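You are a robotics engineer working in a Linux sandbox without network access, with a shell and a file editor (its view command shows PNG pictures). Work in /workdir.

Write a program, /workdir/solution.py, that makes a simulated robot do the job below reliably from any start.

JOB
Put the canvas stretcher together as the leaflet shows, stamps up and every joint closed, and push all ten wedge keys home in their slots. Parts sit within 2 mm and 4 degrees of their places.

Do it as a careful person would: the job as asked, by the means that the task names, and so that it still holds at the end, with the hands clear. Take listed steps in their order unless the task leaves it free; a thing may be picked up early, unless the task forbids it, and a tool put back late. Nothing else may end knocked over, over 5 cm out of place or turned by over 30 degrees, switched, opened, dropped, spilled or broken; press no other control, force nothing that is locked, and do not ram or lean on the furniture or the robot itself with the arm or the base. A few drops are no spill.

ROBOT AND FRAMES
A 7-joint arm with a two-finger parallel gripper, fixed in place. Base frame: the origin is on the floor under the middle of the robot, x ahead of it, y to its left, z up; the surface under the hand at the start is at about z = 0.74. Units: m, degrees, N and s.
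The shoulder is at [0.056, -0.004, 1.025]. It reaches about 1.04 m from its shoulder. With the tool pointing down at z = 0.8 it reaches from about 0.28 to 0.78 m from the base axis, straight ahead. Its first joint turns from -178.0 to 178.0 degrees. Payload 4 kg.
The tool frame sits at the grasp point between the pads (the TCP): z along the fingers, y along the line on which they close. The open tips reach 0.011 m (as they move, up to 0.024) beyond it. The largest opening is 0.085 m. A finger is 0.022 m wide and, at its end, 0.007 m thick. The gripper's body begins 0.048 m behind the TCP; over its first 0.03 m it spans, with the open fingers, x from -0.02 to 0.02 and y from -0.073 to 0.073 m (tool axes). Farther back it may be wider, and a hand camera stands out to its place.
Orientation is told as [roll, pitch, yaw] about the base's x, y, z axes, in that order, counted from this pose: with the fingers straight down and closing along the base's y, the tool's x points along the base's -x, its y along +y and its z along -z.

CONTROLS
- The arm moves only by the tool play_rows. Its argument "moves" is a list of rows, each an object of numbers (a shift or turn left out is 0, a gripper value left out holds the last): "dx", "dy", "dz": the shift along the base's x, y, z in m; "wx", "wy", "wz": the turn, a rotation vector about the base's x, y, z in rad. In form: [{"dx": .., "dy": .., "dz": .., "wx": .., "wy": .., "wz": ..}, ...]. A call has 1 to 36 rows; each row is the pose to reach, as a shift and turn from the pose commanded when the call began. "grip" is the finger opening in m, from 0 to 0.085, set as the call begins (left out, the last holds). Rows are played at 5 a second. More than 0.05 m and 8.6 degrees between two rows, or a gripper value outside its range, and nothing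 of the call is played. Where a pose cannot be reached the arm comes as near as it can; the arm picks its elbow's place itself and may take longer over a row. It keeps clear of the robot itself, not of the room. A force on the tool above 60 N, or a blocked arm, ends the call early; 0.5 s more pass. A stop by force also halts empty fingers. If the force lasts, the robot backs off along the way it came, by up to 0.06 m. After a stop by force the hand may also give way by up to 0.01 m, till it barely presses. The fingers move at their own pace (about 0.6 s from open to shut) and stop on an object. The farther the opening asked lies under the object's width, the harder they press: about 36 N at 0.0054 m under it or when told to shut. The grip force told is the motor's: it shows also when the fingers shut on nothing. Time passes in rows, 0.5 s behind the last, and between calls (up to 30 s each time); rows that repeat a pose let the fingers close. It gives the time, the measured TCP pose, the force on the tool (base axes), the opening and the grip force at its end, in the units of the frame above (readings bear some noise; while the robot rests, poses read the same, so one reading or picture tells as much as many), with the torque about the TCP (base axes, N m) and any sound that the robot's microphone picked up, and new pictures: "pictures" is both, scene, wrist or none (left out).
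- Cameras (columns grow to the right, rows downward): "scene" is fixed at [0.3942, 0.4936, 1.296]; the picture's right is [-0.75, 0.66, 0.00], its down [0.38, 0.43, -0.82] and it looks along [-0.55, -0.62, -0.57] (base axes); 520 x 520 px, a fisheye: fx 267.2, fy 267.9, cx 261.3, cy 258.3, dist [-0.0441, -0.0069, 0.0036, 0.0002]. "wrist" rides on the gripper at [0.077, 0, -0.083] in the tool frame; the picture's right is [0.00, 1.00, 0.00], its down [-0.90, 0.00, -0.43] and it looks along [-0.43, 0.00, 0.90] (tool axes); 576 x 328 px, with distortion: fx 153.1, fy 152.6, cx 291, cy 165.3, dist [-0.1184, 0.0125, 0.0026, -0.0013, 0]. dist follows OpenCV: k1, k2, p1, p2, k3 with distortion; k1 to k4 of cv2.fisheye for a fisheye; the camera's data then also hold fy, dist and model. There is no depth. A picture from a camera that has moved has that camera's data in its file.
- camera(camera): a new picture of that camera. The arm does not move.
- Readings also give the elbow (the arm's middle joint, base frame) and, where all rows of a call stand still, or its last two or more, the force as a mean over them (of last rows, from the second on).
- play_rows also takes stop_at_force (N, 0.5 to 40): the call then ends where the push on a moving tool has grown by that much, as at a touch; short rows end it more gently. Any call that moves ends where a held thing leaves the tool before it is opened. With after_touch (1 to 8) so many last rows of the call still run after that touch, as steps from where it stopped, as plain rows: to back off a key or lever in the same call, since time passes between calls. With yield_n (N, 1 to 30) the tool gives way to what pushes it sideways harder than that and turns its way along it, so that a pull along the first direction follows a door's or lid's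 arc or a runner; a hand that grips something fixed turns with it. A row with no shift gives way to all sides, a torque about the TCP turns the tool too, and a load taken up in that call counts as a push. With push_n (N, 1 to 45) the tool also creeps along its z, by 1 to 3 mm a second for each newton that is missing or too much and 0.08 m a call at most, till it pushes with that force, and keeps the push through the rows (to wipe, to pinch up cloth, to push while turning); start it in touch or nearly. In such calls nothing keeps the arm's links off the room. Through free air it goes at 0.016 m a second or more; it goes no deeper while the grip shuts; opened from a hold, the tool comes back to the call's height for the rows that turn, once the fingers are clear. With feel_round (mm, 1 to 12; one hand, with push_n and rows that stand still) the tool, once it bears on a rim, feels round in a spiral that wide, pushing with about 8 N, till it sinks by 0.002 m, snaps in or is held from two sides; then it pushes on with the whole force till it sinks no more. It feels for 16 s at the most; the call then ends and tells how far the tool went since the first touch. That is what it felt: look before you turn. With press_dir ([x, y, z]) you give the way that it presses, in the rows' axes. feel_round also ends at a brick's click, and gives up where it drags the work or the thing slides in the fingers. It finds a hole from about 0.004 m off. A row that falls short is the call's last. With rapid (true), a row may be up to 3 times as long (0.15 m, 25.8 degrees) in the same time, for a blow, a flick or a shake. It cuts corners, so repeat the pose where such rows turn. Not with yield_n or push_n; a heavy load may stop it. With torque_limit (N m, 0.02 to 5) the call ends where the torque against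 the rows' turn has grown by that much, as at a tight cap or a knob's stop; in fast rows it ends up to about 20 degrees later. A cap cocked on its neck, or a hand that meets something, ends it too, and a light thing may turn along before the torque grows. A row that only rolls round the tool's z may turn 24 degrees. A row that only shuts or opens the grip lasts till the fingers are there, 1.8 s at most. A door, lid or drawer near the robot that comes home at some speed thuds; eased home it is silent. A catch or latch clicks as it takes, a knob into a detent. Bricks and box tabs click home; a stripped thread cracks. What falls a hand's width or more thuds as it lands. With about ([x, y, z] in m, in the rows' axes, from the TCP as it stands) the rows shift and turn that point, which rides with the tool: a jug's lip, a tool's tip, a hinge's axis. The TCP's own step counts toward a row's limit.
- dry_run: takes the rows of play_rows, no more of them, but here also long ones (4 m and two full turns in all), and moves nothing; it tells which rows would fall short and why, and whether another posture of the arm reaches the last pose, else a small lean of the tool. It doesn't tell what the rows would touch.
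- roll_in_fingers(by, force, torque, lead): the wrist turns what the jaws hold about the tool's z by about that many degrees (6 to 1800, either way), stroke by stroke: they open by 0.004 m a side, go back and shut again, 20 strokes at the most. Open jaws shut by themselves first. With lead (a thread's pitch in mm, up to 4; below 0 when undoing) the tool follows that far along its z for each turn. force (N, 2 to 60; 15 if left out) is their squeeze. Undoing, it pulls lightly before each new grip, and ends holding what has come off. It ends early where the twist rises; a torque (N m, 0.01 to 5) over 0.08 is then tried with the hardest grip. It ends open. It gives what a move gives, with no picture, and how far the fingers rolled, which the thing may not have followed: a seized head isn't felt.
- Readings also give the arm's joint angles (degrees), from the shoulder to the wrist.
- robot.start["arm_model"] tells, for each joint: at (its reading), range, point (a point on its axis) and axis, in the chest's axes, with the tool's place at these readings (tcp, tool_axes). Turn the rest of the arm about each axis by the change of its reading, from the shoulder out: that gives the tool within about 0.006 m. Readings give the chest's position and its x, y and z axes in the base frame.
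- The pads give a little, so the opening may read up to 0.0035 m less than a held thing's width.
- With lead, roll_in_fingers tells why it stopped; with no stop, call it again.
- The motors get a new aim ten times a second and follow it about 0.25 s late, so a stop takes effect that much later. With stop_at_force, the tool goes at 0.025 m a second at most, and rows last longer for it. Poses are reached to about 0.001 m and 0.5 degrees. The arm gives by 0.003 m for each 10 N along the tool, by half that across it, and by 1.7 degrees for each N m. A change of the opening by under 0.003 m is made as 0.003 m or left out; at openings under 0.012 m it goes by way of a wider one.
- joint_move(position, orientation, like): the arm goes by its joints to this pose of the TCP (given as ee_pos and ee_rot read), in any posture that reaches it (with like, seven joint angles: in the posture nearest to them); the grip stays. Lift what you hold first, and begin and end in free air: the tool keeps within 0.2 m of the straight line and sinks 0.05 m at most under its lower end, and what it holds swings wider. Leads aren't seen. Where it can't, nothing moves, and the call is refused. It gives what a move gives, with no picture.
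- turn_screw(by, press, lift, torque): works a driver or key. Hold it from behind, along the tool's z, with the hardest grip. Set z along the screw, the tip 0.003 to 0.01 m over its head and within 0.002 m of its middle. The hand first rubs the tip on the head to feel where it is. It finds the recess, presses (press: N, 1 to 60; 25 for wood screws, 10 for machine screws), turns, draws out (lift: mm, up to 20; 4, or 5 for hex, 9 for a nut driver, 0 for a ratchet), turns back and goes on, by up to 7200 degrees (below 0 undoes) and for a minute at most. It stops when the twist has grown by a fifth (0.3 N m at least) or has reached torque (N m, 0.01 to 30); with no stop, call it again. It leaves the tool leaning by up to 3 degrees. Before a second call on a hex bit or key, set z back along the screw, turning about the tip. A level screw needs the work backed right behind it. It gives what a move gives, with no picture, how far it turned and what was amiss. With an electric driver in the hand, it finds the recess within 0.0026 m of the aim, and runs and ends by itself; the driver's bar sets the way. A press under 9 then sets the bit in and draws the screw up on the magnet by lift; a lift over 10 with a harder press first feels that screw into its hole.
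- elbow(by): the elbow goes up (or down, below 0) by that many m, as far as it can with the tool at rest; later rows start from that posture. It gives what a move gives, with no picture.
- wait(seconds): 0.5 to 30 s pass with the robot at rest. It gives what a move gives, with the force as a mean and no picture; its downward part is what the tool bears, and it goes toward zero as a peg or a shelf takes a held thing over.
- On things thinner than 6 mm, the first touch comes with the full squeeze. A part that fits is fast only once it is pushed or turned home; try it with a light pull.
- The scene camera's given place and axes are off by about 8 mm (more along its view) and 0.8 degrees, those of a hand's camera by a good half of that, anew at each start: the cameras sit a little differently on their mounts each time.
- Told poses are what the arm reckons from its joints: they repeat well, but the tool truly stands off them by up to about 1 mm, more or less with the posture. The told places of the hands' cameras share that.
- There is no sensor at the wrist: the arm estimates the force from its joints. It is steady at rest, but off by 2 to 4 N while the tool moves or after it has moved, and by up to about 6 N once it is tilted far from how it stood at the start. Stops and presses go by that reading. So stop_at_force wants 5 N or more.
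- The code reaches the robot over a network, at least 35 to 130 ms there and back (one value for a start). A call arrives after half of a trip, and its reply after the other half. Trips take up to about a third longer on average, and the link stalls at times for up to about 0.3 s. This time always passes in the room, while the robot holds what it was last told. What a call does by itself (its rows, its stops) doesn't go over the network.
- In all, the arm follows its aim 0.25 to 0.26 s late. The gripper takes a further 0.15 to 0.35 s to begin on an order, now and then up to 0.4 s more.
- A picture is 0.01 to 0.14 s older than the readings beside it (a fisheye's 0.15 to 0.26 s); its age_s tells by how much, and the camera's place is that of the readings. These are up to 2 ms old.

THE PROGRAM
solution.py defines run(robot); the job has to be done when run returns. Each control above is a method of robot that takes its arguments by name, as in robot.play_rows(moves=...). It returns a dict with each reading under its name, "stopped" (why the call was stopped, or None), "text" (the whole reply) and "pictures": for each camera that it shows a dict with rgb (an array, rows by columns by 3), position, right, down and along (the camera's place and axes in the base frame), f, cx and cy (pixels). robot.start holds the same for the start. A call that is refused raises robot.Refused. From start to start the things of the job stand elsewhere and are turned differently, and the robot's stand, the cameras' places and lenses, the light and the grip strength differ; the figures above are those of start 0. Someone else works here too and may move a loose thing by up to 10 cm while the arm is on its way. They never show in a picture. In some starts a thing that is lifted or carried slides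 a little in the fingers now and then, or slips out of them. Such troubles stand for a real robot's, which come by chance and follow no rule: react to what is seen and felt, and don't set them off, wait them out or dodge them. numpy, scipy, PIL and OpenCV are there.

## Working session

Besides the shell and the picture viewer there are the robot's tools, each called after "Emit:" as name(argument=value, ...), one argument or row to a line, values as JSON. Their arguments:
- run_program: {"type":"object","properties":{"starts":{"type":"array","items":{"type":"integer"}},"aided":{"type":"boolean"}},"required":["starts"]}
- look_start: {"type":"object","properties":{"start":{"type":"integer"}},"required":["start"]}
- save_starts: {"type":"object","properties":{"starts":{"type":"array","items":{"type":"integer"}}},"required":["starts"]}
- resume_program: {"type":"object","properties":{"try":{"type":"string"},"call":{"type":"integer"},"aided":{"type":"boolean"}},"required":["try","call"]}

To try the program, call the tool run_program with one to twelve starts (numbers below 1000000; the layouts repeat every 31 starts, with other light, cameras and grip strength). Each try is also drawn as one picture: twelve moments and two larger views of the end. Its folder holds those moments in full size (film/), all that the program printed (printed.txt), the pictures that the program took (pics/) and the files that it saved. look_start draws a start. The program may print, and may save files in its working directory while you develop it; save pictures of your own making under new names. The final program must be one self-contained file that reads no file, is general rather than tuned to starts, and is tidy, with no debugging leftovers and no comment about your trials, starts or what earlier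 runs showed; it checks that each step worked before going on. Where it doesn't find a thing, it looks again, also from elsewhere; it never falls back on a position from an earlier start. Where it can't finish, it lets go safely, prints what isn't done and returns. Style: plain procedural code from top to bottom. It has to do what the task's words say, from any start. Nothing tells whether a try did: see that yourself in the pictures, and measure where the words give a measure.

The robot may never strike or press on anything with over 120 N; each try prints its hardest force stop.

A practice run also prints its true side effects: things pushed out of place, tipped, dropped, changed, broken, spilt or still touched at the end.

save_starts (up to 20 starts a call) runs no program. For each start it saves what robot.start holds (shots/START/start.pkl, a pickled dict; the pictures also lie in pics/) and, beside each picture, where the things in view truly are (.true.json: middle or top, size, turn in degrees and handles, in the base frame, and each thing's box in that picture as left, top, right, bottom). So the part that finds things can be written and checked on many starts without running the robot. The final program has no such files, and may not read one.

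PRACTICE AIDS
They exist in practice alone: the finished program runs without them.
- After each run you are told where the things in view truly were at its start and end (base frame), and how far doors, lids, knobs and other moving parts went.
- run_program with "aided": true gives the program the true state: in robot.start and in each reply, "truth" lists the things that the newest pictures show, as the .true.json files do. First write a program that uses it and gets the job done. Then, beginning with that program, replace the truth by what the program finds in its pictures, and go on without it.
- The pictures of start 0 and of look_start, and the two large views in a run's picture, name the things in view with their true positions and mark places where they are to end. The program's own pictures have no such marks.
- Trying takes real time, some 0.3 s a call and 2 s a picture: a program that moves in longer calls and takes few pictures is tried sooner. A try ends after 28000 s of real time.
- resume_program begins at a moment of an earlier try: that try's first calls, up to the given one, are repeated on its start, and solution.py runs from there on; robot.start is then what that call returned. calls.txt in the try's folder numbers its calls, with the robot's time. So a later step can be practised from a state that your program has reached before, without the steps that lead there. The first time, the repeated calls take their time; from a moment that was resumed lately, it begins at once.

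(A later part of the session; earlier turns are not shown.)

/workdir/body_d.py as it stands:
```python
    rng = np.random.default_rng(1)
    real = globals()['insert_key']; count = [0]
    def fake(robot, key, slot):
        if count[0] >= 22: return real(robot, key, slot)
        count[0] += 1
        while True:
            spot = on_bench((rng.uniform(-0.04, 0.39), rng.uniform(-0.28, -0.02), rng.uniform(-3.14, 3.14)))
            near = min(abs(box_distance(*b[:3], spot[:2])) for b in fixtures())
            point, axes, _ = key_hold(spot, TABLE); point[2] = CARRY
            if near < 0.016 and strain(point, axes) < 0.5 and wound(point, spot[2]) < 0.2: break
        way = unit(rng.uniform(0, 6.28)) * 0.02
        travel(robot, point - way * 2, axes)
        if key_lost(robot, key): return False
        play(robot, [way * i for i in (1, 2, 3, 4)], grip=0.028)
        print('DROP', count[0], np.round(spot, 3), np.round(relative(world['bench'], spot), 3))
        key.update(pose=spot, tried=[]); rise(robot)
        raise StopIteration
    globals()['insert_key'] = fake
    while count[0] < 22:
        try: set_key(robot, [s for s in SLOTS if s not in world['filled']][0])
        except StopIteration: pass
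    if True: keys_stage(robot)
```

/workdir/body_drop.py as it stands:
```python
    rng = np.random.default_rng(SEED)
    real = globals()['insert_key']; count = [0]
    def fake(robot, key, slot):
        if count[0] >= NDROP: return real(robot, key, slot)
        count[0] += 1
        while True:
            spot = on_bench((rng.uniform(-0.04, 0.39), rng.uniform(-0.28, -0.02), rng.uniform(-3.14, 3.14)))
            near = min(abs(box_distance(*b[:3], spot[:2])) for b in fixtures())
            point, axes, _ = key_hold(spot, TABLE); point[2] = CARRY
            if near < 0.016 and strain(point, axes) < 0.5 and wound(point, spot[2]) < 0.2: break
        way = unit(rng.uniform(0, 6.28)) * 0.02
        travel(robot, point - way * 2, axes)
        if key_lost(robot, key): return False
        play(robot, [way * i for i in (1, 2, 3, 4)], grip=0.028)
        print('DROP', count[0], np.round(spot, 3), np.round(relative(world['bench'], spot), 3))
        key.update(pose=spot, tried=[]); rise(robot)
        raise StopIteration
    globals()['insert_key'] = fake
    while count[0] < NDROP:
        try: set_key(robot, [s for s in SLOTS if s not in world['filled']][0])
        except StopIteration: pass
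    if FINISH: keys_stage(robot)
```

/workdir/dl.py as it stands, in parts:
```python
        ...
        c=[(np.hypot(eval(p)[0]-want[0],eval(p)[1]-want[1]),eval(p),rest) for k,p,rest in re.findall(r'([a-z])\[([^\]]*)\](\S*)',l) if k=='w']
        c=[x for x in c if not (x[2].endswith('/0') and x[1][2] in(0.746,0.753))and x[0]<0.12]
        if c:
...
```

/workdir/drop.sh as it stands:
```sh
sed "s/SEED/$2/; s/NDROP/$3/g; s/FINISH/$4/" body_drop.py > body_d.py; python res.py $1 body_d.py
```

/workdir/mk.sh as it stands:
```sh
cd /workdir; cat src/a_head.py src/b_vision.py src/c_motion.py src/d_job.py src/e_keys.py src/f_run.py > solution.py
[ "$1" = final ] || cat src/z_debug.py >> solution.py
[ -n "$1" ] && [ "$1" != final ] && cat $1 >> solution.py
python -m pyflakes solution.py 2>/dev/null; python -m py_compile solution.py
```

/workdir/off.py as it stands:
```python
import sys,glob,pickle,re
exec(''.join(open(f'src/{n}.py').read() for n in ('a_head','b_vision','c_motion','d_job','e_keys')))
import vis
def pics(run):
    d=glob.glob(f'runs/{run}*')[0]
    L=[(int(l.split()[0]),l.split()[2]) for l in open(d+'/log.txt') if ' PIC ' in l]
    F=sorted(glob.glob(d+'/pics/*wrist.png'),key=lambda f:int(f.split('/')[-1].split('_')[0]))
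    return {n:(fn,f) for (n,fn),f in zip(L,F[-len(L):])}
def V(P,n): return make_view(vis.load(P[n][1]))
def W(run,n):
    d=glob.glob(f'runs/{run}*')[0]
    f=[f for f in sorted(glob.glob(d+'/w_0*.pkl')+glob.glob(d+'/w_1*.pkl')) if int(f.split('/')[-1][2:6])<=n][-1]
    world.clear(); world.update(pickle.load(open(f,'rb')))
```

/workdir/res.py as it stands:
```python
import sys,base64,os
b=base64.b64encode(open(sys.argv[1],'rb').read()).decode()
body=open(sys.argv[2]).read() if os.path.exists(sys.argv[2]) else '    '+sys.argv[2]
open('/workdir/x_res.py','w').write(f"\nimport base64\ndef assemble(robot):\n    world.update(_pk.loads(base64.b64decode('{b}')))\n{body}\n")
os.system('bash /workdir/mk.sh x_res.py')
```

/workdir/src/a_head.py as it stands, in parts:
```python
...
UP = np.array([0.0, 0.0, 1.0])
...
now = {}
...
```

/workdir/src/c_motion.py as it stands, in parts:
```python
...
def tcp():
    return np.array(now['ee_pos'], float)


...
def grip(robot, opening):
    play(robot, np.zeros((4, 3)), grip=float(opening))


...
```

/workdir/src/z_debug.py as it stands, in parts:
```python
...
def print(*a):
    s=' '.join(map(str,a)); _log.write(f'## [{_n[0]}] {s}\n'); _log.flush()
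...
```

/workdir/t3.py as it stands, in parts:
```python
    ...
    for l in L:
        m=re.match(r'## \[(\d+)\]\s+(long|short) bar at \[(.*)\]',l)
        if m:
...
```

```bash
cd /workdir && ls runs/023_start9/*set_keys.pkl; bash drop.sh runs/023_start9/w_0503_set_keys.pkl 2 26 True; sed -n '502,504p' runs/023_start9/calls.txt; sed -i "s/c=\[x for x in c if not (x\[2\].endswith('\/0') and x\[1\]\[2\] in(0.746,0.753))and x\[0\]<0.12\]/c=[x for x in c if not (int(x[2].split('\/')[1])<4 and x[1][2] in(0.746,0.753))and x[0]<0.12]/" dl.py
```

```text
runs/023_start9/w_0256_set_keys.pkl
runs/023_start9/w_0503_set_keys.pkl
502 723.5 s play_rows
503 723.6 s camera
504 724.5 s play_rows
```

Emit:
resume_program(
  try="023_start9",
  call=502,
  aided=true,
)

```text
start 9: the program ran to its end; ended at 2017 s after 869 calls; force stops 0; side effects: none; picture: runs/025_start9/film.png
truly, at the start (base frame, m): short stretcher bar middle [0.379, -0.322, 0.75], turned 91.0 degrees; short stretcher bar middle [0.219, -0.654, 0.75], turned -52.0 degrees; crossbar middle [0.607, -0.068, 0.75], turned 111.0 degrees; long stretcher bar middle [0.244, -0.531, 0.75], turned 142.0 degrees; wedge key middle [0.626, 0.054, 0.751], turned 137.0 degrees; wedge key middle [0.015, -0.66, 0.751], turned -35.0 degrees; wedge key middle [0.665, 0.018, 0.751], turned 137.0 degrees; wedge key middle [0.058, -0.69, 0.751], turned -35.0 degrees; wedge key middle [0.703, -0.017, 0.751], turned 137.0 degrees; wedge key middle [0.1, -0.72, 0.751], turned -35.0 degrees; wedge key middle [0.741, -0.053, 0.751], turned 137.0 degrees; wedge key middle [0.143, -0.75, 0.751], turned -35.0 degrees; wedge key middle [0.779, -0.088, 0.751], turned 137.0 degrees; wedge key middle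 [0.186, -0.78, 0.751], turned -35.0 degrees; long stretcher bar middle [0.495, -0.452, 0.75], turned -135.0 degrees; key rest middle [0.704, -0.016, 0.744], turned -133.0 degrees
truly, at the end (base frame, m): short stretcher bar middle [0.535, -0.272, 0.75], turned -45.0 degrees; short stretcher bar middle [0.316, -0.491, 0.75], turned 135.0 degrees; crossbar middle [0.425, -0.382, 0.75], turned 135.0 degrees; long stretcher bar middle [0.354, -0.311, 0.75], turned 45.0 degrees; wedge key middle [0.554, -0.36, 0.746], turned -134.0 degrees; wedge key middle [0.296, -0.404, 0.746], turned 46.0 degrees; wedge key middle [0.449, -0.466, 0.746], turned -137.0 degrees; wedge key middle [0.403, -0.511, 0.746], turned -136.0 degrees; wedge key middle [0.402, -0.298, 0.746], turned 45.0 degrees; wedge key middle [0.369, -0.511, 0.753], turned 135.0 degrees; wedge key middle [0.555, -0.326, 0.753], turned -45.0 degrees; wedge key middle [0.295, -0.438, 0.753], turned 135.0 degrees; long stretcher bar middle [0.496, -0.452, 0.75], turned -135.0 degrees; leaflet middle [0.597, -0.673, 0.873], turned -131.0 degrees
## [868] done: the frame is closed and all ten keys are home
```

```bash
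cd /workdir; python dl.py 025 | cut -c1-1200
```

```text
[4] K(100,-721,55,z9) 0.94/1.00 | [4] hold [-1.571 0.16 0. ]  | [17] K(478,-332,45,z0) 0.92/1.00 | 
[25] DROP 1 b[ 0.072 -0.202 1.973] | TRUE(415,-271,-28,z22,tilt0) | [28] K(416,-271,-27,z20) 0.77/0.66 | [30] K(415,-271,-29,z20) 0.84/0.69 | 
[38] DROP 2 b[-0.016 -0.209 0.989] | TRUE(512,-165,-22,z2,tilt0) | [41] K(512,-165,-22,z0) 0.91/1.00 | [43] K(512,-165,-22,z0) 0.92/1.00 | [43] hold [-1.571 0. 0. ]  | [57] K(477,-330,-15,z0) 0.94/1.00 | 
[65] DROP 3 b[ 0.025 -0.168 1.063] | TRUE(517,-254,-72,z22,tilt0) | [68] K(517,-254,-73,z20) 0.92/0.93 | 
[76] DROP 4 b[ 0.232 -0.028 1.15 ] | TRUE(460,-497,-66,z22,tilt0) | [79] K(460,-497,-66,z20) 0.92/0.85 | 
[87] DROP 5 b[ 0.041 -0.19 0.069] | TRUE(450,-220,223,z22,tilt0) | [90] K(450,-220,-137,z20) 0.54/0.93 | [92] K(450,-220,-137,z20) 0.87/0.93 | 
[100] DROP 6 b[ 0.293 -0.197 2.664] | TRUE(317,-427,20,z8,tilt24) | [103] K(320,-427,25,z0) 0.78/0.00 upright | [105] K(320,-427,25,z0) 0.82/0.00 upright | [105] hold [0. 0.16 0.018]  | [119] K(473,-331,9,z0) 0.92/1.00 | 
[127] DROP 7 b[ 0.047 -0.05 1.129] | TRUE(537,-325,-50,z7,tilt12) | [130] K(536,-324,140,z0) 0.68/0.00 upright | [132] K(541,-328,140,z0) 0.66/0.00 upright | [132] hold None  | [132] drawing the key into the open | [140] K(530,-327,95,z0) 0.51/0.00 upright | [142] K(531,-329,150,z0) 0.47/0.00 upright | [142] hold None leaning | [142] drawing the key into the open | [151] K(521,-340,-76,z0) 0.89/0.92 | [153] K(520,-339,-79,z0) 0.94/1.00 | [153] hold [-1.571 0. -0.005]  | [167] K(479,-330,-44,z0) 0.93/1.00 | 
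[175] DROP 8 b[ 0.215 -0.056 -0.388] | TRUE(412,-443,207,z2,tilt0) | [178] K(412,-443,-153,z0) 0.78/1.00 | [180] K(412,-443,-153,z0) 0.90/1.00 | [180] hold [0. 0. 0.012]  | [194] K(477,-328,-104,z0) 0.93/1.00 | 
[202] DROP 9 b[ 0.224 -0.064 -0.012] | TRUE(429,-438,218,z12,tilt26) | [205] K(430,-437,-139,z0) 0.77/0.75 | [205] hold None leaning | [205] drawing the key into the open | [214] K(425,-439,-141,z0) 0.84/0.92 | [216] K(425,-438,-141,z0) 0.80/0.96 | [216] hold [0. 0.4 0.018]  | [230] K(478,-329,-106,z0) 0.93/1.00 | 
[238] DROP 10 b[ 0.156 -0.047 2.105] | TRUE(515,-443,-22,z22,tilt0) | [241] K(515,-444,-22,z20) 0.62/0.78 | [243] K(515,-444,-23,z20) 0.90/0.75 | 
[251] DROP 11 b[ 0.038 -0.123 -2.433] | TRUE(491,-280,107,z2,tilt0) | [254] K(493,-283,110,z0) 0.61/0.00 upright | [256] K(490,-280,106,z0) 0.86/1.00 | [256] hold [ 3.142 0.64 -0.021]  | [261] the key is not between the fingers | [266] K(490,-281,107,z0) 0.85/1.00 | [266] hold [ 3.142 0.56 -0.021]  | [271] the key is not between the fingers | [276] K(490,-280,107,z0) 0.79/0.98 | [276] hold [ 3.142 0.72 -0.021]  | [281] the key is not between the fingers | [285] K(490,-281,107,z0) 0.76/1.00 | [285] hold None  | [285] drawing the key into the open | [294] K(491,-321,108,z0) 0.93/1.00 | 
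[303] DROP 12 b[ 0.318 -0.254 -0.31 ] | TRUE(264,-391,208,z22,tilt0) | [306] K(264,-391,-153,z20) 0.60/0.98 | [308] K(264,-391,-152,z20) 0.82/0.91 | 
[316] DROP 13 b[ 0.087 -0.039 1.787] | TRUE(516,-379,204,z2,tilt180) | [319] K(519,-378,25,z0) 0.74/0.00 upright | [319] hold None  | [319] drawing the key into the open | [328] K(488,-363,24,z0) 0.95/1.00 | 
[336] DROP 14 b[ 0.152 -0.197 -2.832] | TRUE(402,-320,235,z18,tilt159) | [341] K(404,-319,60,z0) 0.46/0.62 | [343] K(398,-327,25,z0) 0.45/0.00 upright | [343] hold [ 0. 0. -0.016] leaning | [357] K(488,-320,30,z0) 0.93/1.00 | 
[365] DROP 15 b[ 0.351 -0.03 -2.767] | TRUE(352,-608,258,z2,tilt180) | [368] K(351,-609,78,z0) 0.93/1.00 | [370] K(351,-609,78,z0) 0.93/1.00 | 
[378] DROP 16 b[ 0.202 -0.08 -2.738] | TRUE(416,-441,-86,z6,tilt153) | [381] K(415,-440,90,z0) 0.82/0.00 upright | [381] hold [-1.571 0. 0.009]  | [395] K(477,-330,45,z0) 0.92/1.00 | 
[403] DROP 17 b[ 0.156 -0.106 2.533] | TRUE(436,-352,215,z14,tilt148) | [406] K(431,-352,23,z0) 0.77/0.62 | [408] K(437,-352,29,z0) 0.75/0.52 | [408] hold [0. 0. 0.012] leaning | [422] K(472,-330,13,z0) 0.93/0.99 | 
[430] DROP 18 b[ 0.306 -0.066 0.294] | TRUE(363,-496,45,z16,tilt146) | [433] K(359,-497,-140,z0) 0.75/0.72 | [433] hold [0. 0. 0.016] leaning | [446] K(476,-329,-107,z0) 0.93/1.00 | 
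[454] DROP 19 b[ 0.135 -0.027 0.66 ] | TRUE(494,-410,64,z15,tilt148) | [457] K(494,-411,55,z0) 0.78/0.00 upright | [459] K(492,-413,-117,z0) 0.94/0.72 | [459] hold [0. 0. 0.016] leaning | [472] K(477,-331,-105,z0) 0.93/1.00 | 
[480] DROP 20 b[-0.021 -0.05 0.373] | TRUE(628,-277,66,z8,tilt165) | [483] K(628,-278,-114,z0) 0.92/0.91 | [483] hold [ 0. 0. -0.015] leaning | [497] K(477,-330,-105,z0) 0.93/1.00 | 
[505] DROP 21 b[ 0.236 -0.186 1.239] | TRUE(361,-375,98,z2,tilt180) | [508] K(361,-376,-82,z0) 0.92/1.00 | [510] K(361,-376,-82,z0) 0.90/1.00 | [510] hold [0. 0. 0.018]  | [524] K(477,-330,-75,z0) 0.95/1.00 | 
[532] DROP 22 b[ 0.162 -0.127 0.794] | TRUE(421,-381,86,z22,tilt180) | [535] K(421,-382,-96,z20) 0.94/0.65 | 
[543] DROP 23 b[ 0.026 -0.145 1.115] | TRUE(521,-257,109,z22,tilt180) | [546] K(521,-258,-71,z20) 0.93/0.88 | 
[554] DROP 24 b[ 0.353 -0.088 2.4 ] | TRUE(308,-543,182,z2,tilt180) | [557] K(307,-543,1,z0) 0.82/1.00 | 
[565] DROP 25 b[ 0.275 -0.211 -3.066] | TRUE(219,-352,256,z2,tilt180) | [570] K(219,-352,76,z0) 0.72/1.00 | [572] K(219,-353,76,z0) 0.93/1.00 | 
[580] DROP 26 b[ 0.146 -0.125 3.071] | TRUE(431,-345,225,z14,tilt148) | [601] key 7 | [605] K(431,-344,39,z0) 0.82/0.61 | [605] hold [0. 0. 0.018] leaning | [619] K(475,-332,48,z0) 0.91/1.00 | [649] key 8 | [652] K(779,-88,-133,z9) 0.95/1.00 | [652] hold [1.571 0.16 0. ]  | [665] K(494,-343,-107,z0) 0.94/1.00 | [696] key 9 | [699] K(143,-750,55,z9) 0.93/1.00 | [699] hold [-1.571 0.32 0. ]  | [712] K(372,-440,15,z0) 0.93/1.00 | [743] key 1.3 mm short of home, -0.0 mm aside, -0.1 degrees | [754] key 10 | [757] K(185,-780,55,z9) 0.90/1.00 | [757] hold [-1.571 0.48 0. ]  | [770] K(370,-437,-13,z0) 0.91/1.00 | [801] key 2.6 mm short of home, 0.7 mm aside, -2.2 degrees | [836] frame: the worst bar is 0.9 mm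 from its place | [868] done: the frame is closed and all ten keys are home
```

```bash
cd /workdir && cat > x_bardrop.py <<'E'

_rng = np.random.default_rng(); _play = play; _drops = {}
def play(robot, shifts, turns=None, **options):
    f = _sys._getframe(1)
    if f.f_code.co_name == 'travel' and f.f_back.f_code.co_name == 'carry_bar' and len(shifts) > 5:
        bar = f.f_back.f_locals['bar']
        if _drops.get(id(bar), 0) < 2 and (id(bar) not in _drops or _rng.random() < 0.4):
            _drops[id(bar)] = _drops.get(id(bar), 0) + 1
            k = int(_rng.integers(1, len(shifts) - 2))
            _play(robot, shifts[:k], turns[:k])
            if now['opening'] < 0.01: return
            base = Rotation.from_rotvec(turns[k - 1]).inv()
            _play(robot, [s - shifts[k - 1] for s in shifts[k:k + 3]], [(Rotation.from_rotvec(w) * base).as_rotvec() for w in turns[k:k + 3]], grip=0.05)
            print('BARDROP', bar['kind'], tcp())
            _play(robot, np.tile(UP * 0.02, (4, 1))); grip(robot, 0); now['stopped'] = 'slip'
            return
    _play(robot, shifts, turns, **options)
def keys_stage(robot): pass
E
bash mk.sh x_bardrop.py
```

```text
(no output)
```

Emit:
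run_program(
  starts=[10,7,12,13,14,15],
  aided=true,
)

```text
start 10: the program ran to its end; ended at 197 s after 107 calls; force stops 0; side effects: none; picture: runs/026_start10/film.png
truly, at the start (base frame, m): short stretcher bar middle [0.55, 0.337, 0.75], turned -1.0 degrees; short stretcher bar middle [0.35, -0.359, 0.75], turned 1.0 degrees; crossbar middle [0.334, 0.486, 0.75], turned 13.0 degrees; long stretcher bar middle [0.42, -0.276, 0.75], turned -175.0 degrees; wedge key middle [0.267, 0.386, 0.751], turned -175.0 degrees; wedge key middle [0.409, -0.537, 0.751], turned 33.0 degrees; wedge key middle [0.319, 0.39, 0.751], turned -175.0 degrees; wedge key middle [0.452, -0.508, 0.751], turned 33.0 degrees; wedge key middle [0.371, 0.395, 0.751], turned -175.0 degrees; wedge key middle [0.496, -0.48, 0.751], turned 33.0 degrees; wedge key middle [0.423, 0.399, 0.751], turned -175.0 degrees; wedge key middle [0.54, -0.452, 0.751], turned 33.0 degrees; wedge key middle [0.474, 0.403, 0.751], turned -175.0 degrees; wedge key middle [0.583, -0.424, 0.751], turned 33.0 degrees; long stretcher bar middle [0.386, -0.048, 0.75], turned -105.0 degrees; key rest middle [0.371, 0.397, 0.744], turned -85.0 degrees
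truly, at the end (base frame, m): short stretcher bar middle [0.55, 0.337, 0.75], turned -1.0 degrees; short stretcher bar middle [0.35, -0.359, 0.75], turned 1.0 degrees; crossbar middle [0.334, 0.486, 0.75], turned 13.0 degrees; long stretcher bar middle [0.376, -0.095, 0.77], turned -106.0 degrees; wedge key middle [0.267, 0.386, 0.751], turned -175.0 degrees; wedge key middle [0.409, -0.537, 0.751], turned 33.0 degrees; wedge key middle [0.319, 0.39, 0.751], turned -175.0 degrees; wedge key middle [0.452, -0.508, 0.751], turned 33.0 degrees; wedge key middle [0.371, 0.395, 0.751], turned -175.0 degrees; wedge key middle [0.496, -0.48, 0.751], turned 33.0 degrees; wedge key middle [0.423, 0.399, 0.751], turned -175.0 degrees; wedge key middle [0.54, -0.452, 0.751], turned 33.0 degrees; wedge key middle [0.474, 0.403, 0.751], turned -175.0 degrees; wedge key middle [0.583, -0.424, 0.751], turned 33.0 degrees; long stretcher bar middle [0.386, -0.048, 0.75], turned -105.0 degrees; key rest middle [0.497, -0.482, 0.744], turned -57.0 degrees
## [107] not done: a long bar was not found; 0 of 5 bars are joined and 0 of 10 keys are in

start 7: the program ran to its end; ended at 275 s after 173 calls; force stops 0; side effects: none; picture: runs/026_start7/film.png
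truly, at the start (base frame, m): short stretcher bar middle [0.318, -0.363, 0.75], turned -92.0 degrees; short stretcher bar middle [0.116, -0.595, 0.75], turned -46.0 degrees; crossbar middle [0.439, -0.12, 0.75], turned 26.0 degrees; long stretcher bar middle [0.197, -0.574, 0.75], turned 132.0 degrees; wedge key middle [0.574, -0.16, 0.751], turned 148.0 degrees; wedge key middle [0.012, -0.59, 0.751], turned -70.0 degrees; wedge key middle [0.618, -0.188, 0.751], turned 148.0 degrees; wedge key middle [0.029, -0.639, 0.751], turned -70.0 degrees; wedge key middle [0.662, -0.216, 0.751], turned 148.0 degrees; wedge key middle [0.047, -0.688, 0.751], turned -70.0 degrees; wedge key middle [0.706, -0.243, 0.751], turned 148.0 degrees; wedge key middle [0.065, -0.737, 0.751], turned -70.0 degrees; wedge key middle [0.083, -0.785, 0.751], turned -70.0 degrees; long stretcher bar middle [0.436, -0.49, 0.75], turned 44.0 degrees; key rest middle [0.664, -0.213, 0.744], turned -122.0 degrees
truly, at the end (base frame, m): short stretcher bar middle [0.222, -0.387, 0.75], turned -83.0 degrees; short stretcher bar middle [0.116, -0.595, 0.75], turned -46.0 degrees; crossbar middle [0.439, -0.12, 0.75], turned 26.0 degrees; long stretcher bar middle [0.197, -0.574, 0.75], turned 132.0 degrees; wedge key middle [0.574, -0.16, 0.751], turned 148.0 degrees; wedge key middle [0.012, -0.59, 0.751], turned -70.0 degrees; wedge key middle [0.618, -0.188, 0.751], turned 148.0 degrees; wedge key middle [0.029, -0.639, 0.751], turned -70.0 degrees; wedge key middle [0.662, -0.216, 0.751], turned 148.0 degrees; wedge key middle [0.047, -0.688, 0.751], turned -70.0 degrees; wedge key middle [0.706, -0.243, 0.751], turned 148.0 degrees; wedge key middle [0.065, -0.737, 0.751], turned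 -70.0 degrees; wedge key middle [0.75, -0.271, 0.751], turned 148.0 degrees; wedge key middle [0.083, -0.785, 0.751], turned -70.0 degrees; long stretcher bar middle [0.308, -0.39, 0.763], turned -45.0 degrees
## [172] not done: the far bar could not be laid ready; 0 of 5 bars are joined and 0 of 10 keys are in

start 12: the program ran to its end; ended at 194 s after 107 calls; force stops 0; side effects: none; picture: runs/026_start12/film.png
truly, at the start (base frame, m): short stretcher bar middle [0.343, -0.233, 0.75], turned -122.0 degrees; short stretcher bar middle [0.184, -0.494, 0.75], turned -49.0 degrees; crossbar middle [0.681, -0.142, 0.75], turned -36.0 degrees; long stretcher bar middle [0.261, -0.429, 0.75], turned 134.0 degrees; wedge key middle [0.656, 0.054, 0.751], turned 129.0 degrees; wedge key middle [0.12, -0.57, 0.751], turned -65.0 degrees; wedge key middle [0.689, 0.014, 0.751], turned 129.0 degrees; wedge key middle [0.142, -0.618, 0.751], turned -65.0 degrees; wedge key middle [0.722, -0.027, 0.751], turned 129.0 degrees; wedge key middle [0.164, -0.665, 0.751], turned -65.0 degrees; wedge key middle [0.755, -0.067, 0.751], turned 129.0 degrees; wedge key middle [0.186, -0.712, 0.751], turned -65.0 degrees; wedge key middle [0.788, -0.107, 0.751], turned 129.0 degrees; wedge key middle [0.208, -0.759, 0.751], turned -65.0 degrees; long stretcher bar middle [0.467, -0.314, 0.75], turned 48.0 degrees; key rest middle [0.162, -0.666, 0.744], turned -155.0 degrees
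truly, at the end (base frame, m): short stretcher bar middle [0.343, -0.233, 0.75], turned -122.0 degrees; short stretcher bar middle [0.184, -0.494, 0.75], turned -49.0 degrees; crossbar middle [0.681, -0.142, 0.75], turned -36.0 degrees; long stretcher bar middle [0.261, -0.429, 0.75], turned 134.0 degrees; wedge key middle [0.656, 0.054, 0.751], turned 129.0 degrees; wedge key middle [0.12, -0.57, 0.751], turned -65.0 degrees; wedge key middle [0.689, 0.014, 0.751], turned 129.0 degrees; wedge key middle [0.142, -0.618, 0.751], turned -65.0 degrees; wedge key middle [0.722, -0.027, 0.751], turned 129.0 degrees; wedge key middle [0.164, -0.665, 0.751], turned -65.0 degrees; wedge key middle [0.755, -0.067, 0.751], turned 129.0 degrees; wedge key middle [0.186, -0.712, 0.751], turned -65.0 degrees; wedge key middle [0.788, -0.107, 0.751], turned 129.0 degrees; wedge key middle [0.208, -0.759, 0.751], turned -65.0 degrees; long stretcher bar middle [0.404, -0.249, 0.766], turned 172.0 degrees; key rest middle [0.162, -0.666, 0.744], turned -155.0 degrees
## [107] not done: a long bar was not found; 0 of 5 bars are joined and 0 of 10 keys are in

start 13: the program ran to its end; ended at 447 s after 308 calls; force stops 0; side effects: none; picture: runs/026_start13/film.png
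truly, at the start (base frame, m): short stretcher bar middle [0.519, -0.065, 0.75], turned -26.0 degrees; short stretcher bar middle [0.298, -0.334, 0.75], turned 25.0 degrees; crossbar middle [0.678, 0.103, 0.75], turned 119.0 degrees; long stretcher bar middle [0.256, -0.554, 0.75], turned -47.0 degrees; wedge key middle [0.602, 0.053, 0.751], turned 121.0 degrees; wedge key middle [-0.002, -0.446, 0.751], turned -52.0 degrees; wedge key middle [0.629, 0.008, 0.751], turned 121.0 degrees; wedge key middle [0.029, -0.487, 0.751], turned -52.0 degrees; wedge key middle [0.656, -0.036, 0.751], turned 121.0 degrees; wedge key middle [0.061, -0.528, 0.751], turned -52.0 degrees; wedge key middle [0.683, -0.081, 0.751], turned 121.0 degrees; wedge key middle [0.093, -0.57, 0.751], turned -52.0 degrees; wedge key middle [0.71, -0.125, 0.751], turned 121.0 degrees; wedge key middle [0.125, -0.611, 0.751], turned -52.0 degrees; long stretcher bar middle [0.46, -0.346, 0.75], turned -135.0 degrees; key rest middle [0.059, -0.53, 0.744], turned -142.0 degrees
truly, at the end (base frame, m): short stretcher bar middle [0.499, -0.166, 0.75], turned -45.0 degrees; short stretcher bar middle [0.28, -0.385, 0.75], turned 135.0 degrees; crossbar middle [0.389, -0.276, 0.75], turned 135.0 degrees; long stretcher bar middle [0.319, -0.205, 0.75], turned 45.0 degrees; wedge key middle [0.62, 0.072, 0.749], turned 110.0 degrees; wedge key middle [-0.002, -0.446, 0.751], turned -52.0 degrees; wedge key middle [0.617, 0.001, 0.75], turned 120.0 degrees; wedge key middle [0.029, -0.487, 0.751], turned -52.0 degrees; wedge key middle [0.648, -0.088, 0.742], turned 144.0 degrees; wedge key middle [0.061, -0.528, 0.751], turned -52.0 degrees; wedge key middle [0.683, -0.081, 0.751], turned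 121.0 degrees; wedge key middle [0.093, -0.57, 0.751], turned -52.0 degrees; wedge key middle [0.71, -0.125, 0.751], turned 121.0 degrees; wedge key middle [0.125, -0.611, 0.751], turned -52.0 degrees; long stretcher bar middle [0.46, -0.346, 0.75], turned -135.0 degrees; leaflet middle [0.616, -0.453, 0.873], turned -126.0 degrees
## [307] done: the frame is closed and all ten keys are home

start 14: the program ran to its end; ended at 209 s after 128 calls; force stops 0; side effects: none; picture: runs/026_start14/film.png
truly, at the start (base frame, m): short stretcher bar middle [0.576, -0.134, 0.75], turned 140.0 degrees; short stretcher bar middle [0.236, -0.668, 0.75], turned -140.0 degrees; crossbar middle [0.401, -0.206, 0.75], turned -39.0 degrees; long stretcher bar middle [0.226, -0.458, 0.75], turned 43.0 degrees; wedge key middle [0.604, 0.068, 0.751], turned 139.0 degrees; wedge key middle [-0.05, -0.474, 0.751], turned -59.0 degrees; wedge key middle [0.644, 0.034, 0.751], turned 139.0 degrees; wedge key middle [-0.023, -0.519, 0.751], turned -59.0 degrees; wedge key middle [0.683, 0.0, 0.751], turned 139.0 degrees; wedge key middle [0.004, -0.563, 0.751], turned -59.0 degrees; wedge key middle [0.722, -0.034, 0.751], turned 139.0 degrees; wedge key middle [0.032, -0.607, 0.751], turned -59.0 degrees; wedge key middle [0.761, -0.068, 0.751], turned 139.0 degrees; wedge key middle [0.059, -0.652, 0.751], turned -59.0 degrees; long stretcher bar middle [0.424, -0.382, 0.75], turned -135.0 degrees; key rest middle [0.684, 0.002, 0.744], turned -131.0 degrees
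truly, at the end (base frame, m): short stretcher bar middle [0.576, -0.134, 0.75], turned 140.0 degrees; short stretcher bar middle [0.236, -0.668, 0.75], turned -140.0 degrees; crossbar middle [0.516, -0.093, 0.77], turned -41.0 degrees; long stretcher bar middle [0.226, -0.458, 0.75], turned 43.0 degrees; wedge key middle [0.604, 0.068, 0.751], turned 139.0 degrees; wedge key middle [-0.05, -0.474, 0.751], turned -59.0 degrees; wedge key middle [0.644, 0.034, 0.751], turned 139.0 degrees; wedge key middle [-0.023, -0.519, 0.751], turned -59.0 degrees; wedge key middle [0.683, 0.0, 0.751], turned 139.0 degrees; wedge key middle [0.004, -0.563, 0.751], turned -59.0 degrees; wedge key middle [0.722, -0.034, 0.751], turned 139.0 degrees; wedge key middle [0.032, -0.607, 0.751], turned -59.0 degrees; wedge key middle [0.761, -0.068, 0.751], turned 139.0 degrees; wedge key middle [0.059, -0.652, 0.751], turned -59.0 degrees; long stretcher bar middle [0.424, -0.382, 0.75], turned -135.0 degrees; key rest middle [0.002, -0.564, 0.744], turned -149.0 degrees
## [128] not done: a cross bar was not found; 0 of 5 bars are joined and 0 of 10 keys are in

start 15: the program ran to its end; ended at 507 s after 321 calls; force stops 0; side effects: none; picture: runs/026_start15/film.png
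truly, at the start (base frame, m): short stretcher bar middle [0.414, -0.112, 0.75], turned 101.0 degrees; short stretcher bar middle [0.259, -0.365, 0.75], turned 42.0 degrees; crossbar middle [0.683, 0.16, 0.75], turned -20.0 degrees; long stretcher bar middle [0.23, -0.616, 0.75], turned -137.0 degrees; wedge key middle [0.613, 0.049, 0.751], turned 142.0 degrees; wedge key middle [0.06, -0.407, 0.751], turned -57.0 degrees; wedge key middle [0.654, 0.017, 0.751], turned 142.0 degrees; wedge key middle [0.088, -0.451, 0.751], turned -57.0 degrees; wedge key middle [0.695, -0.015, 0.751], turned 142.0 degrees; wedge key middle [0.116, -0.495, 0.751], turned -57.0 degrees; wedge key middle [0.736, -0.047, 0.751], turned 142.0 degrees; wedge key middle [0.144, -0.539, 0.751], turned -57.0 degrees; wedge key middle [0.172, -0.583, 0.751], turned -57.0 degrees; long stretcher bar middle [0.679, -0.171, 0.75], turned -42.0 degrees; leaflet middle [0.574, -0.48, 0.873], turned -134.0 degrees; key rest middle [0.114, -0.496, 0.744], turned -147.0 degrees
truly, at the end (base frame, m): short stretcher bar middle [0.499, -0.166, 0.75], turned -45.0 degrees; short stretcher bar middle [0.279, -0.387, 0.75], turned 135.0 degrees; crossbar middle [0.507, -0.046, 0.758], turned -63.0 degrees; long stretcher bar middle [0.46, -0.347, 0.75], turned -135.0 degrees; wedge key middle [0.613, 0.049, 0.751], turned 142.0 degrees; wedge key middle [0.06, -0.408, 0.751], turned -57.0 degrees; wedge key middle [0.654, 0.017, 0.751], turned 142.0 degrees; wedge key middle [0.088, -0.451, 0.751], turned -57.0 degrees; wedge key middle [0.695, -0.015, 0.751], turned 142.0 degrees; wedge key middle [0.116, -0.495, 0.751], turned -57.0 degrees; wedge key middle [0.736, -0.047, 0.751], turned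 142.0 degrees; wedge key middle [0.144, -0.539, 0.751], turned -57.0 degrees; wedge key middle [0.777, -0.079, 0.751], turned 142.0 degrees; wedge key middle [0.172, -0.582, 0.751], turned -57.0 degrees; long stretcher bar middle [0.679, -0.171, 0.75], turned -42.0 degrees; key rest middle [0.114, -0.496, 0.744], turned -147.0 degrees
## [321] not done: a cross bar was not found; 3 of 5 bars are joined and 0 of 10 keys are in
```

```bash
cd /workdir; for s in 10 7 12 13 14 15; do echo "== $s"; grep '^##' runs/026_start$s/log.txt | sed -n '5,$p' | grep -v 'fence\|bench\|far \[' | cut -c4- | sed 's/  */ /g' | head -34 | tr '\n' '|' | cut -c1-1100; echo; done; python - <<'E'
from off import *
ims=[]
for s in (10,7,12,14,15):
    run=f'026_start{s}'; P=pics(run)
    ns=[int(re.search(r'\[(\d+)\]',l)[1]) for l in open(f'runs/{run}/log.txt') if 'BARDROP' in l]
    n=min(k for k in P if k>ns[-1]); 
    im=cv2.imread(P[n][1])[:230,60:516]; cv2.putText(im,f'{s}:{n}',(5,20),0,0.6,(0,255,255),2); ims.append(im)
ims.append(ims[0]*0)
cv2.imwrite('v/w.png',cv2.resize(np.vstack([np.hstack(ims[i:i+2]) for i in (0,2,4)]),None,fx=1.6,fy=1.6,interpolation=cv2.INTER_CUBIC))
E
```

```text
== 10
[36] long bar at [ 0.4201 -0.2755 -3.0473] edges 1.00 stamp -0.75|[38] check [ 0. 0.2 -0.2] 0.98 66|[44] BARDROP long [ 0.3803 -0.0711 0.8041]|[46] the bar has slipped out|[107] not done: a long bar was not found; 0 of 5 bars are joined and 0 of 10 keys are in|

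== 7
[36] long bar at [ 0.4359 -0.4902 0.761 ] edges 1.00 stamp 0.67|[38] check [-0. -0.5 -0.1] 1.0 67|[44] BARDROP long [ 0.3313 -0.3903 0.814 ]|[46] the bar has slipped out|[71] long bar at [ 0.2928 -0.3946 2.4386] edges 0.82 stamp 0.15|[75] long bar at [ 0.293 -0.3944 2.4382] edges 0.80 stamp 0.41|[77] check [0. 2.2 0.7] 0.5 66|[79] the bar is not between the fingers|[86] long bar at [ 0.2929 -0.3942 -0.7042] edges 0.80 stamp -0.02|[90] long bar at [ 0.293 -0.394 2.4359] edges 0.74 stamp 0.52|[92] check [-0. 2.3 0.9] 0.5 66|[94] the bar is not between the fingers|[101] long bar at [ 0.293 -0.3936 2.4352] edges 0.82 stamp 0.26|[105] long bar at [ 0.2933 -0.3944 2.4363] edges 0.81 stamp 0.31|[107] check [-0. 2. 0.6] 0.49 67|[109] the bar is not between the fingers|[116] long bar at [ 0.2954 -0.3912 2.4157] edges 0.81 stamp 0.30|[120] long bar at [ 0.2952 -0.3912 2.4172] edges 0.80 stamp 0.38|[122] check [-0. 2. 0.5] 0.45 66|[124] the bar is not between the fingers|[131] long bar at [ 0.2955 -0.3911 -0.7278] edges 0.81 stamp -0.32|[135] long bar at [ 0.2953 -0.391 2.4126] edges 0.78 stamp

== 12
[36] long bar at [ 0.4668 -0.3144 0.8374] edges 1.00 stamp 0.64|[38] check [ 0. 0.8 -0.1] 1.0 68|[44] BARDROP long [ 0.4018 -0.2503 0.8048]|[46] the bar has slipped out|[107] not done: a long bar was not found; 0 of 5 bars are joined and 0 of 10 keys are in|

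== 13
[36] long bar at [ 0.4595 -0.3475 -2.3564] edges 1.00 stamp -0.71|[38] check [ 0.1 0.6 -0.1] 1.0 66|[57] long bar at [ 0.4605 -0.3474 -2.3577] edges 0.98 stamp -0.66|[57] first long bar: -1.5 and 0.4 mm from the corner, -0.09 degrees|[59] short bar at [ 0.519 -0.0669 -0.4609] edges 1.00 stamp -0.48|[61] check [ 0. -0.5 -0. ] 0.02 62|[61] the bar has been moved|[64] short bar at [ 0.5071 -0.0149 -0.4721] edges 1.00 stamp -0.50|[66] short bar at [ 0.5073 -0.014 -0.4702] edges 1.00 stamp -0.48|[68] check [-0.9 0.7 -0.5] 1.0 62|[74] BARDROP short [ 0.4551 -0.1215 0.8047]|[76] the bar has slipped out|[79] short bar at [ 0.4358 -0.1422 -1.0404] edges 1.00 stamp -0.50|[81] short bar at [ 0.4358 -0.142 -1.038 ] edges 1.00 stamp -0.52|[83] check [-0.7 0.7 -0.2] 1.0 62|[95] short bar at [ 0.4443 -0.1436 -0.7839] edges 1.00 stamp -0.51|[99] check [ 0.4 0.7 -0.1] 1.0 62|[114] left bar: -0.6 mm short of its place|[119] short bar at [ 0.2971 -0.3347 0.4428] edges 1.00 stamp 0.49|[121] check [1. 0. 0.1] 1.0 62|[127] BARDROP short [ 0.2646 -0.3429 0.8042]|[129] the bar has slipped out|[132] short ba

== 14
[36] cross bar at [ 0.4008 -0.2059 2.4692] edges 1.00 stamp 1.00|[36] laying a cross bar aside|[38] check [ 0.7 0.2 -0. ] 1.0 54|[44] BARDROP cross [ 0.5375 -0.0759 0.8051]|[46] the bar has slipped out|[49] cross bar at [ 0.5055 -0.0895 2.428 ] edges 0.50 stamp 1.00|[51] cross bar at [ 0.5126 -0.089 2.4022] edges 0.42 stamp 1.00|[53] cross bar at [ 0.5081 -0.0866 2.4008] edges 0.44 stamp 1.00|[55] cross bar at [ 0.5086 -0.0863 2.4011] edges 0.39 stamp 1.00|[57] cross bar at [ 0.5079 -0.0861 2.3976] edges 0.38 stamp 1.00|[76] cross bar at [ 0.5122 -0.0892 2.4042] edges 0.44 stamp 1.00|[78] cross bar at [ 0.509 -0.0868 2.4032] edges 0.43 stamp 1.00|[80] cross bar at [ 0.5086 -0.0868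 2.402 ] edges 0.42 stamp 1.00|[82] cross bar at [ 0.5084 -0.0866 2.3981] edges 0.43 stamp 1.00|[84] cross bar at [ 0.508 -0.0863 2.4584] edges 0.39 stamp 1.00|[103] cross bar at [ 0.512 -0.0893 2.4023] edges 0.42 stamp 1.00|[105] cross bar at [ 0.509 -0.0868 2.4036] edges 0.46 stamp 1.00|[107] cross bar at [ 0.5092 -0.0867 2.3995] edges 0.44 stamp 1.00|[109] cross bar at [ 0.5083 -0.0863 2.3983] edges 0.40 

== 15
[36] long bar at [ 0.2305 -0.6154 -2.3847] edges 1.00 stamp -0.72|[38] check [-0. -0.2 -0.1] 1.0 66|[44] BARDROP long [ 0.1743 -0.5211 0.8049]|[46] the bar has slipped out|[51] long bar at [ 0.1791 -0.5779 -2.3438] edges 0.73 stamp -0.60|[55] long bar at [ 0.1863 -0.5675 -2.3542] edges 0.86 stamp -0.72|[57] check [-0. 1.7 0.3] 0.5 64|[63] BARDROP long [ 0.4438 -0.3063 0.8036]|[65] the bar has slipped out|[68] long bar at [ 0.416 -0.3373 -2.3674] edges 1.00 stamp -0.70|[70] check [-0. -0.2 -0.1] 1.0 65|[89] long bar at [ 0.4602 -0.346 -2.3526] edges 1.00 stamp -0.70|[91] long bar at [ 0.4602 -0.346 -2.3536] edges 1.00 stamp -0.71|[91] first long bar: -0.7 and -0.0 mm from the corner, -0.10 degrees|[93] short bar at [ 0.2593 -0.3653 0.7276] edges 1.00 stamp 0.52|[95] check [ 0.5 -0.1 -0.2] 1.0 64|[101] BARDROP short [ 0.2552 -0.3613 0.8046]|[103] the bar has slipped out|[106] short bar at [ 0.2538 -0.3627 1.0852] edges 1.00 stamp 0.51|[108] check [ 0.1 0.3 -0.1] 1.0 64|[120] short bar at [ 0.2384 -0.3492 2.3558] edges 1.00 stamp 0.54|[124] check [ 0.3 -0.2 -0.1] 1.0 64|[139] right bar:
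```

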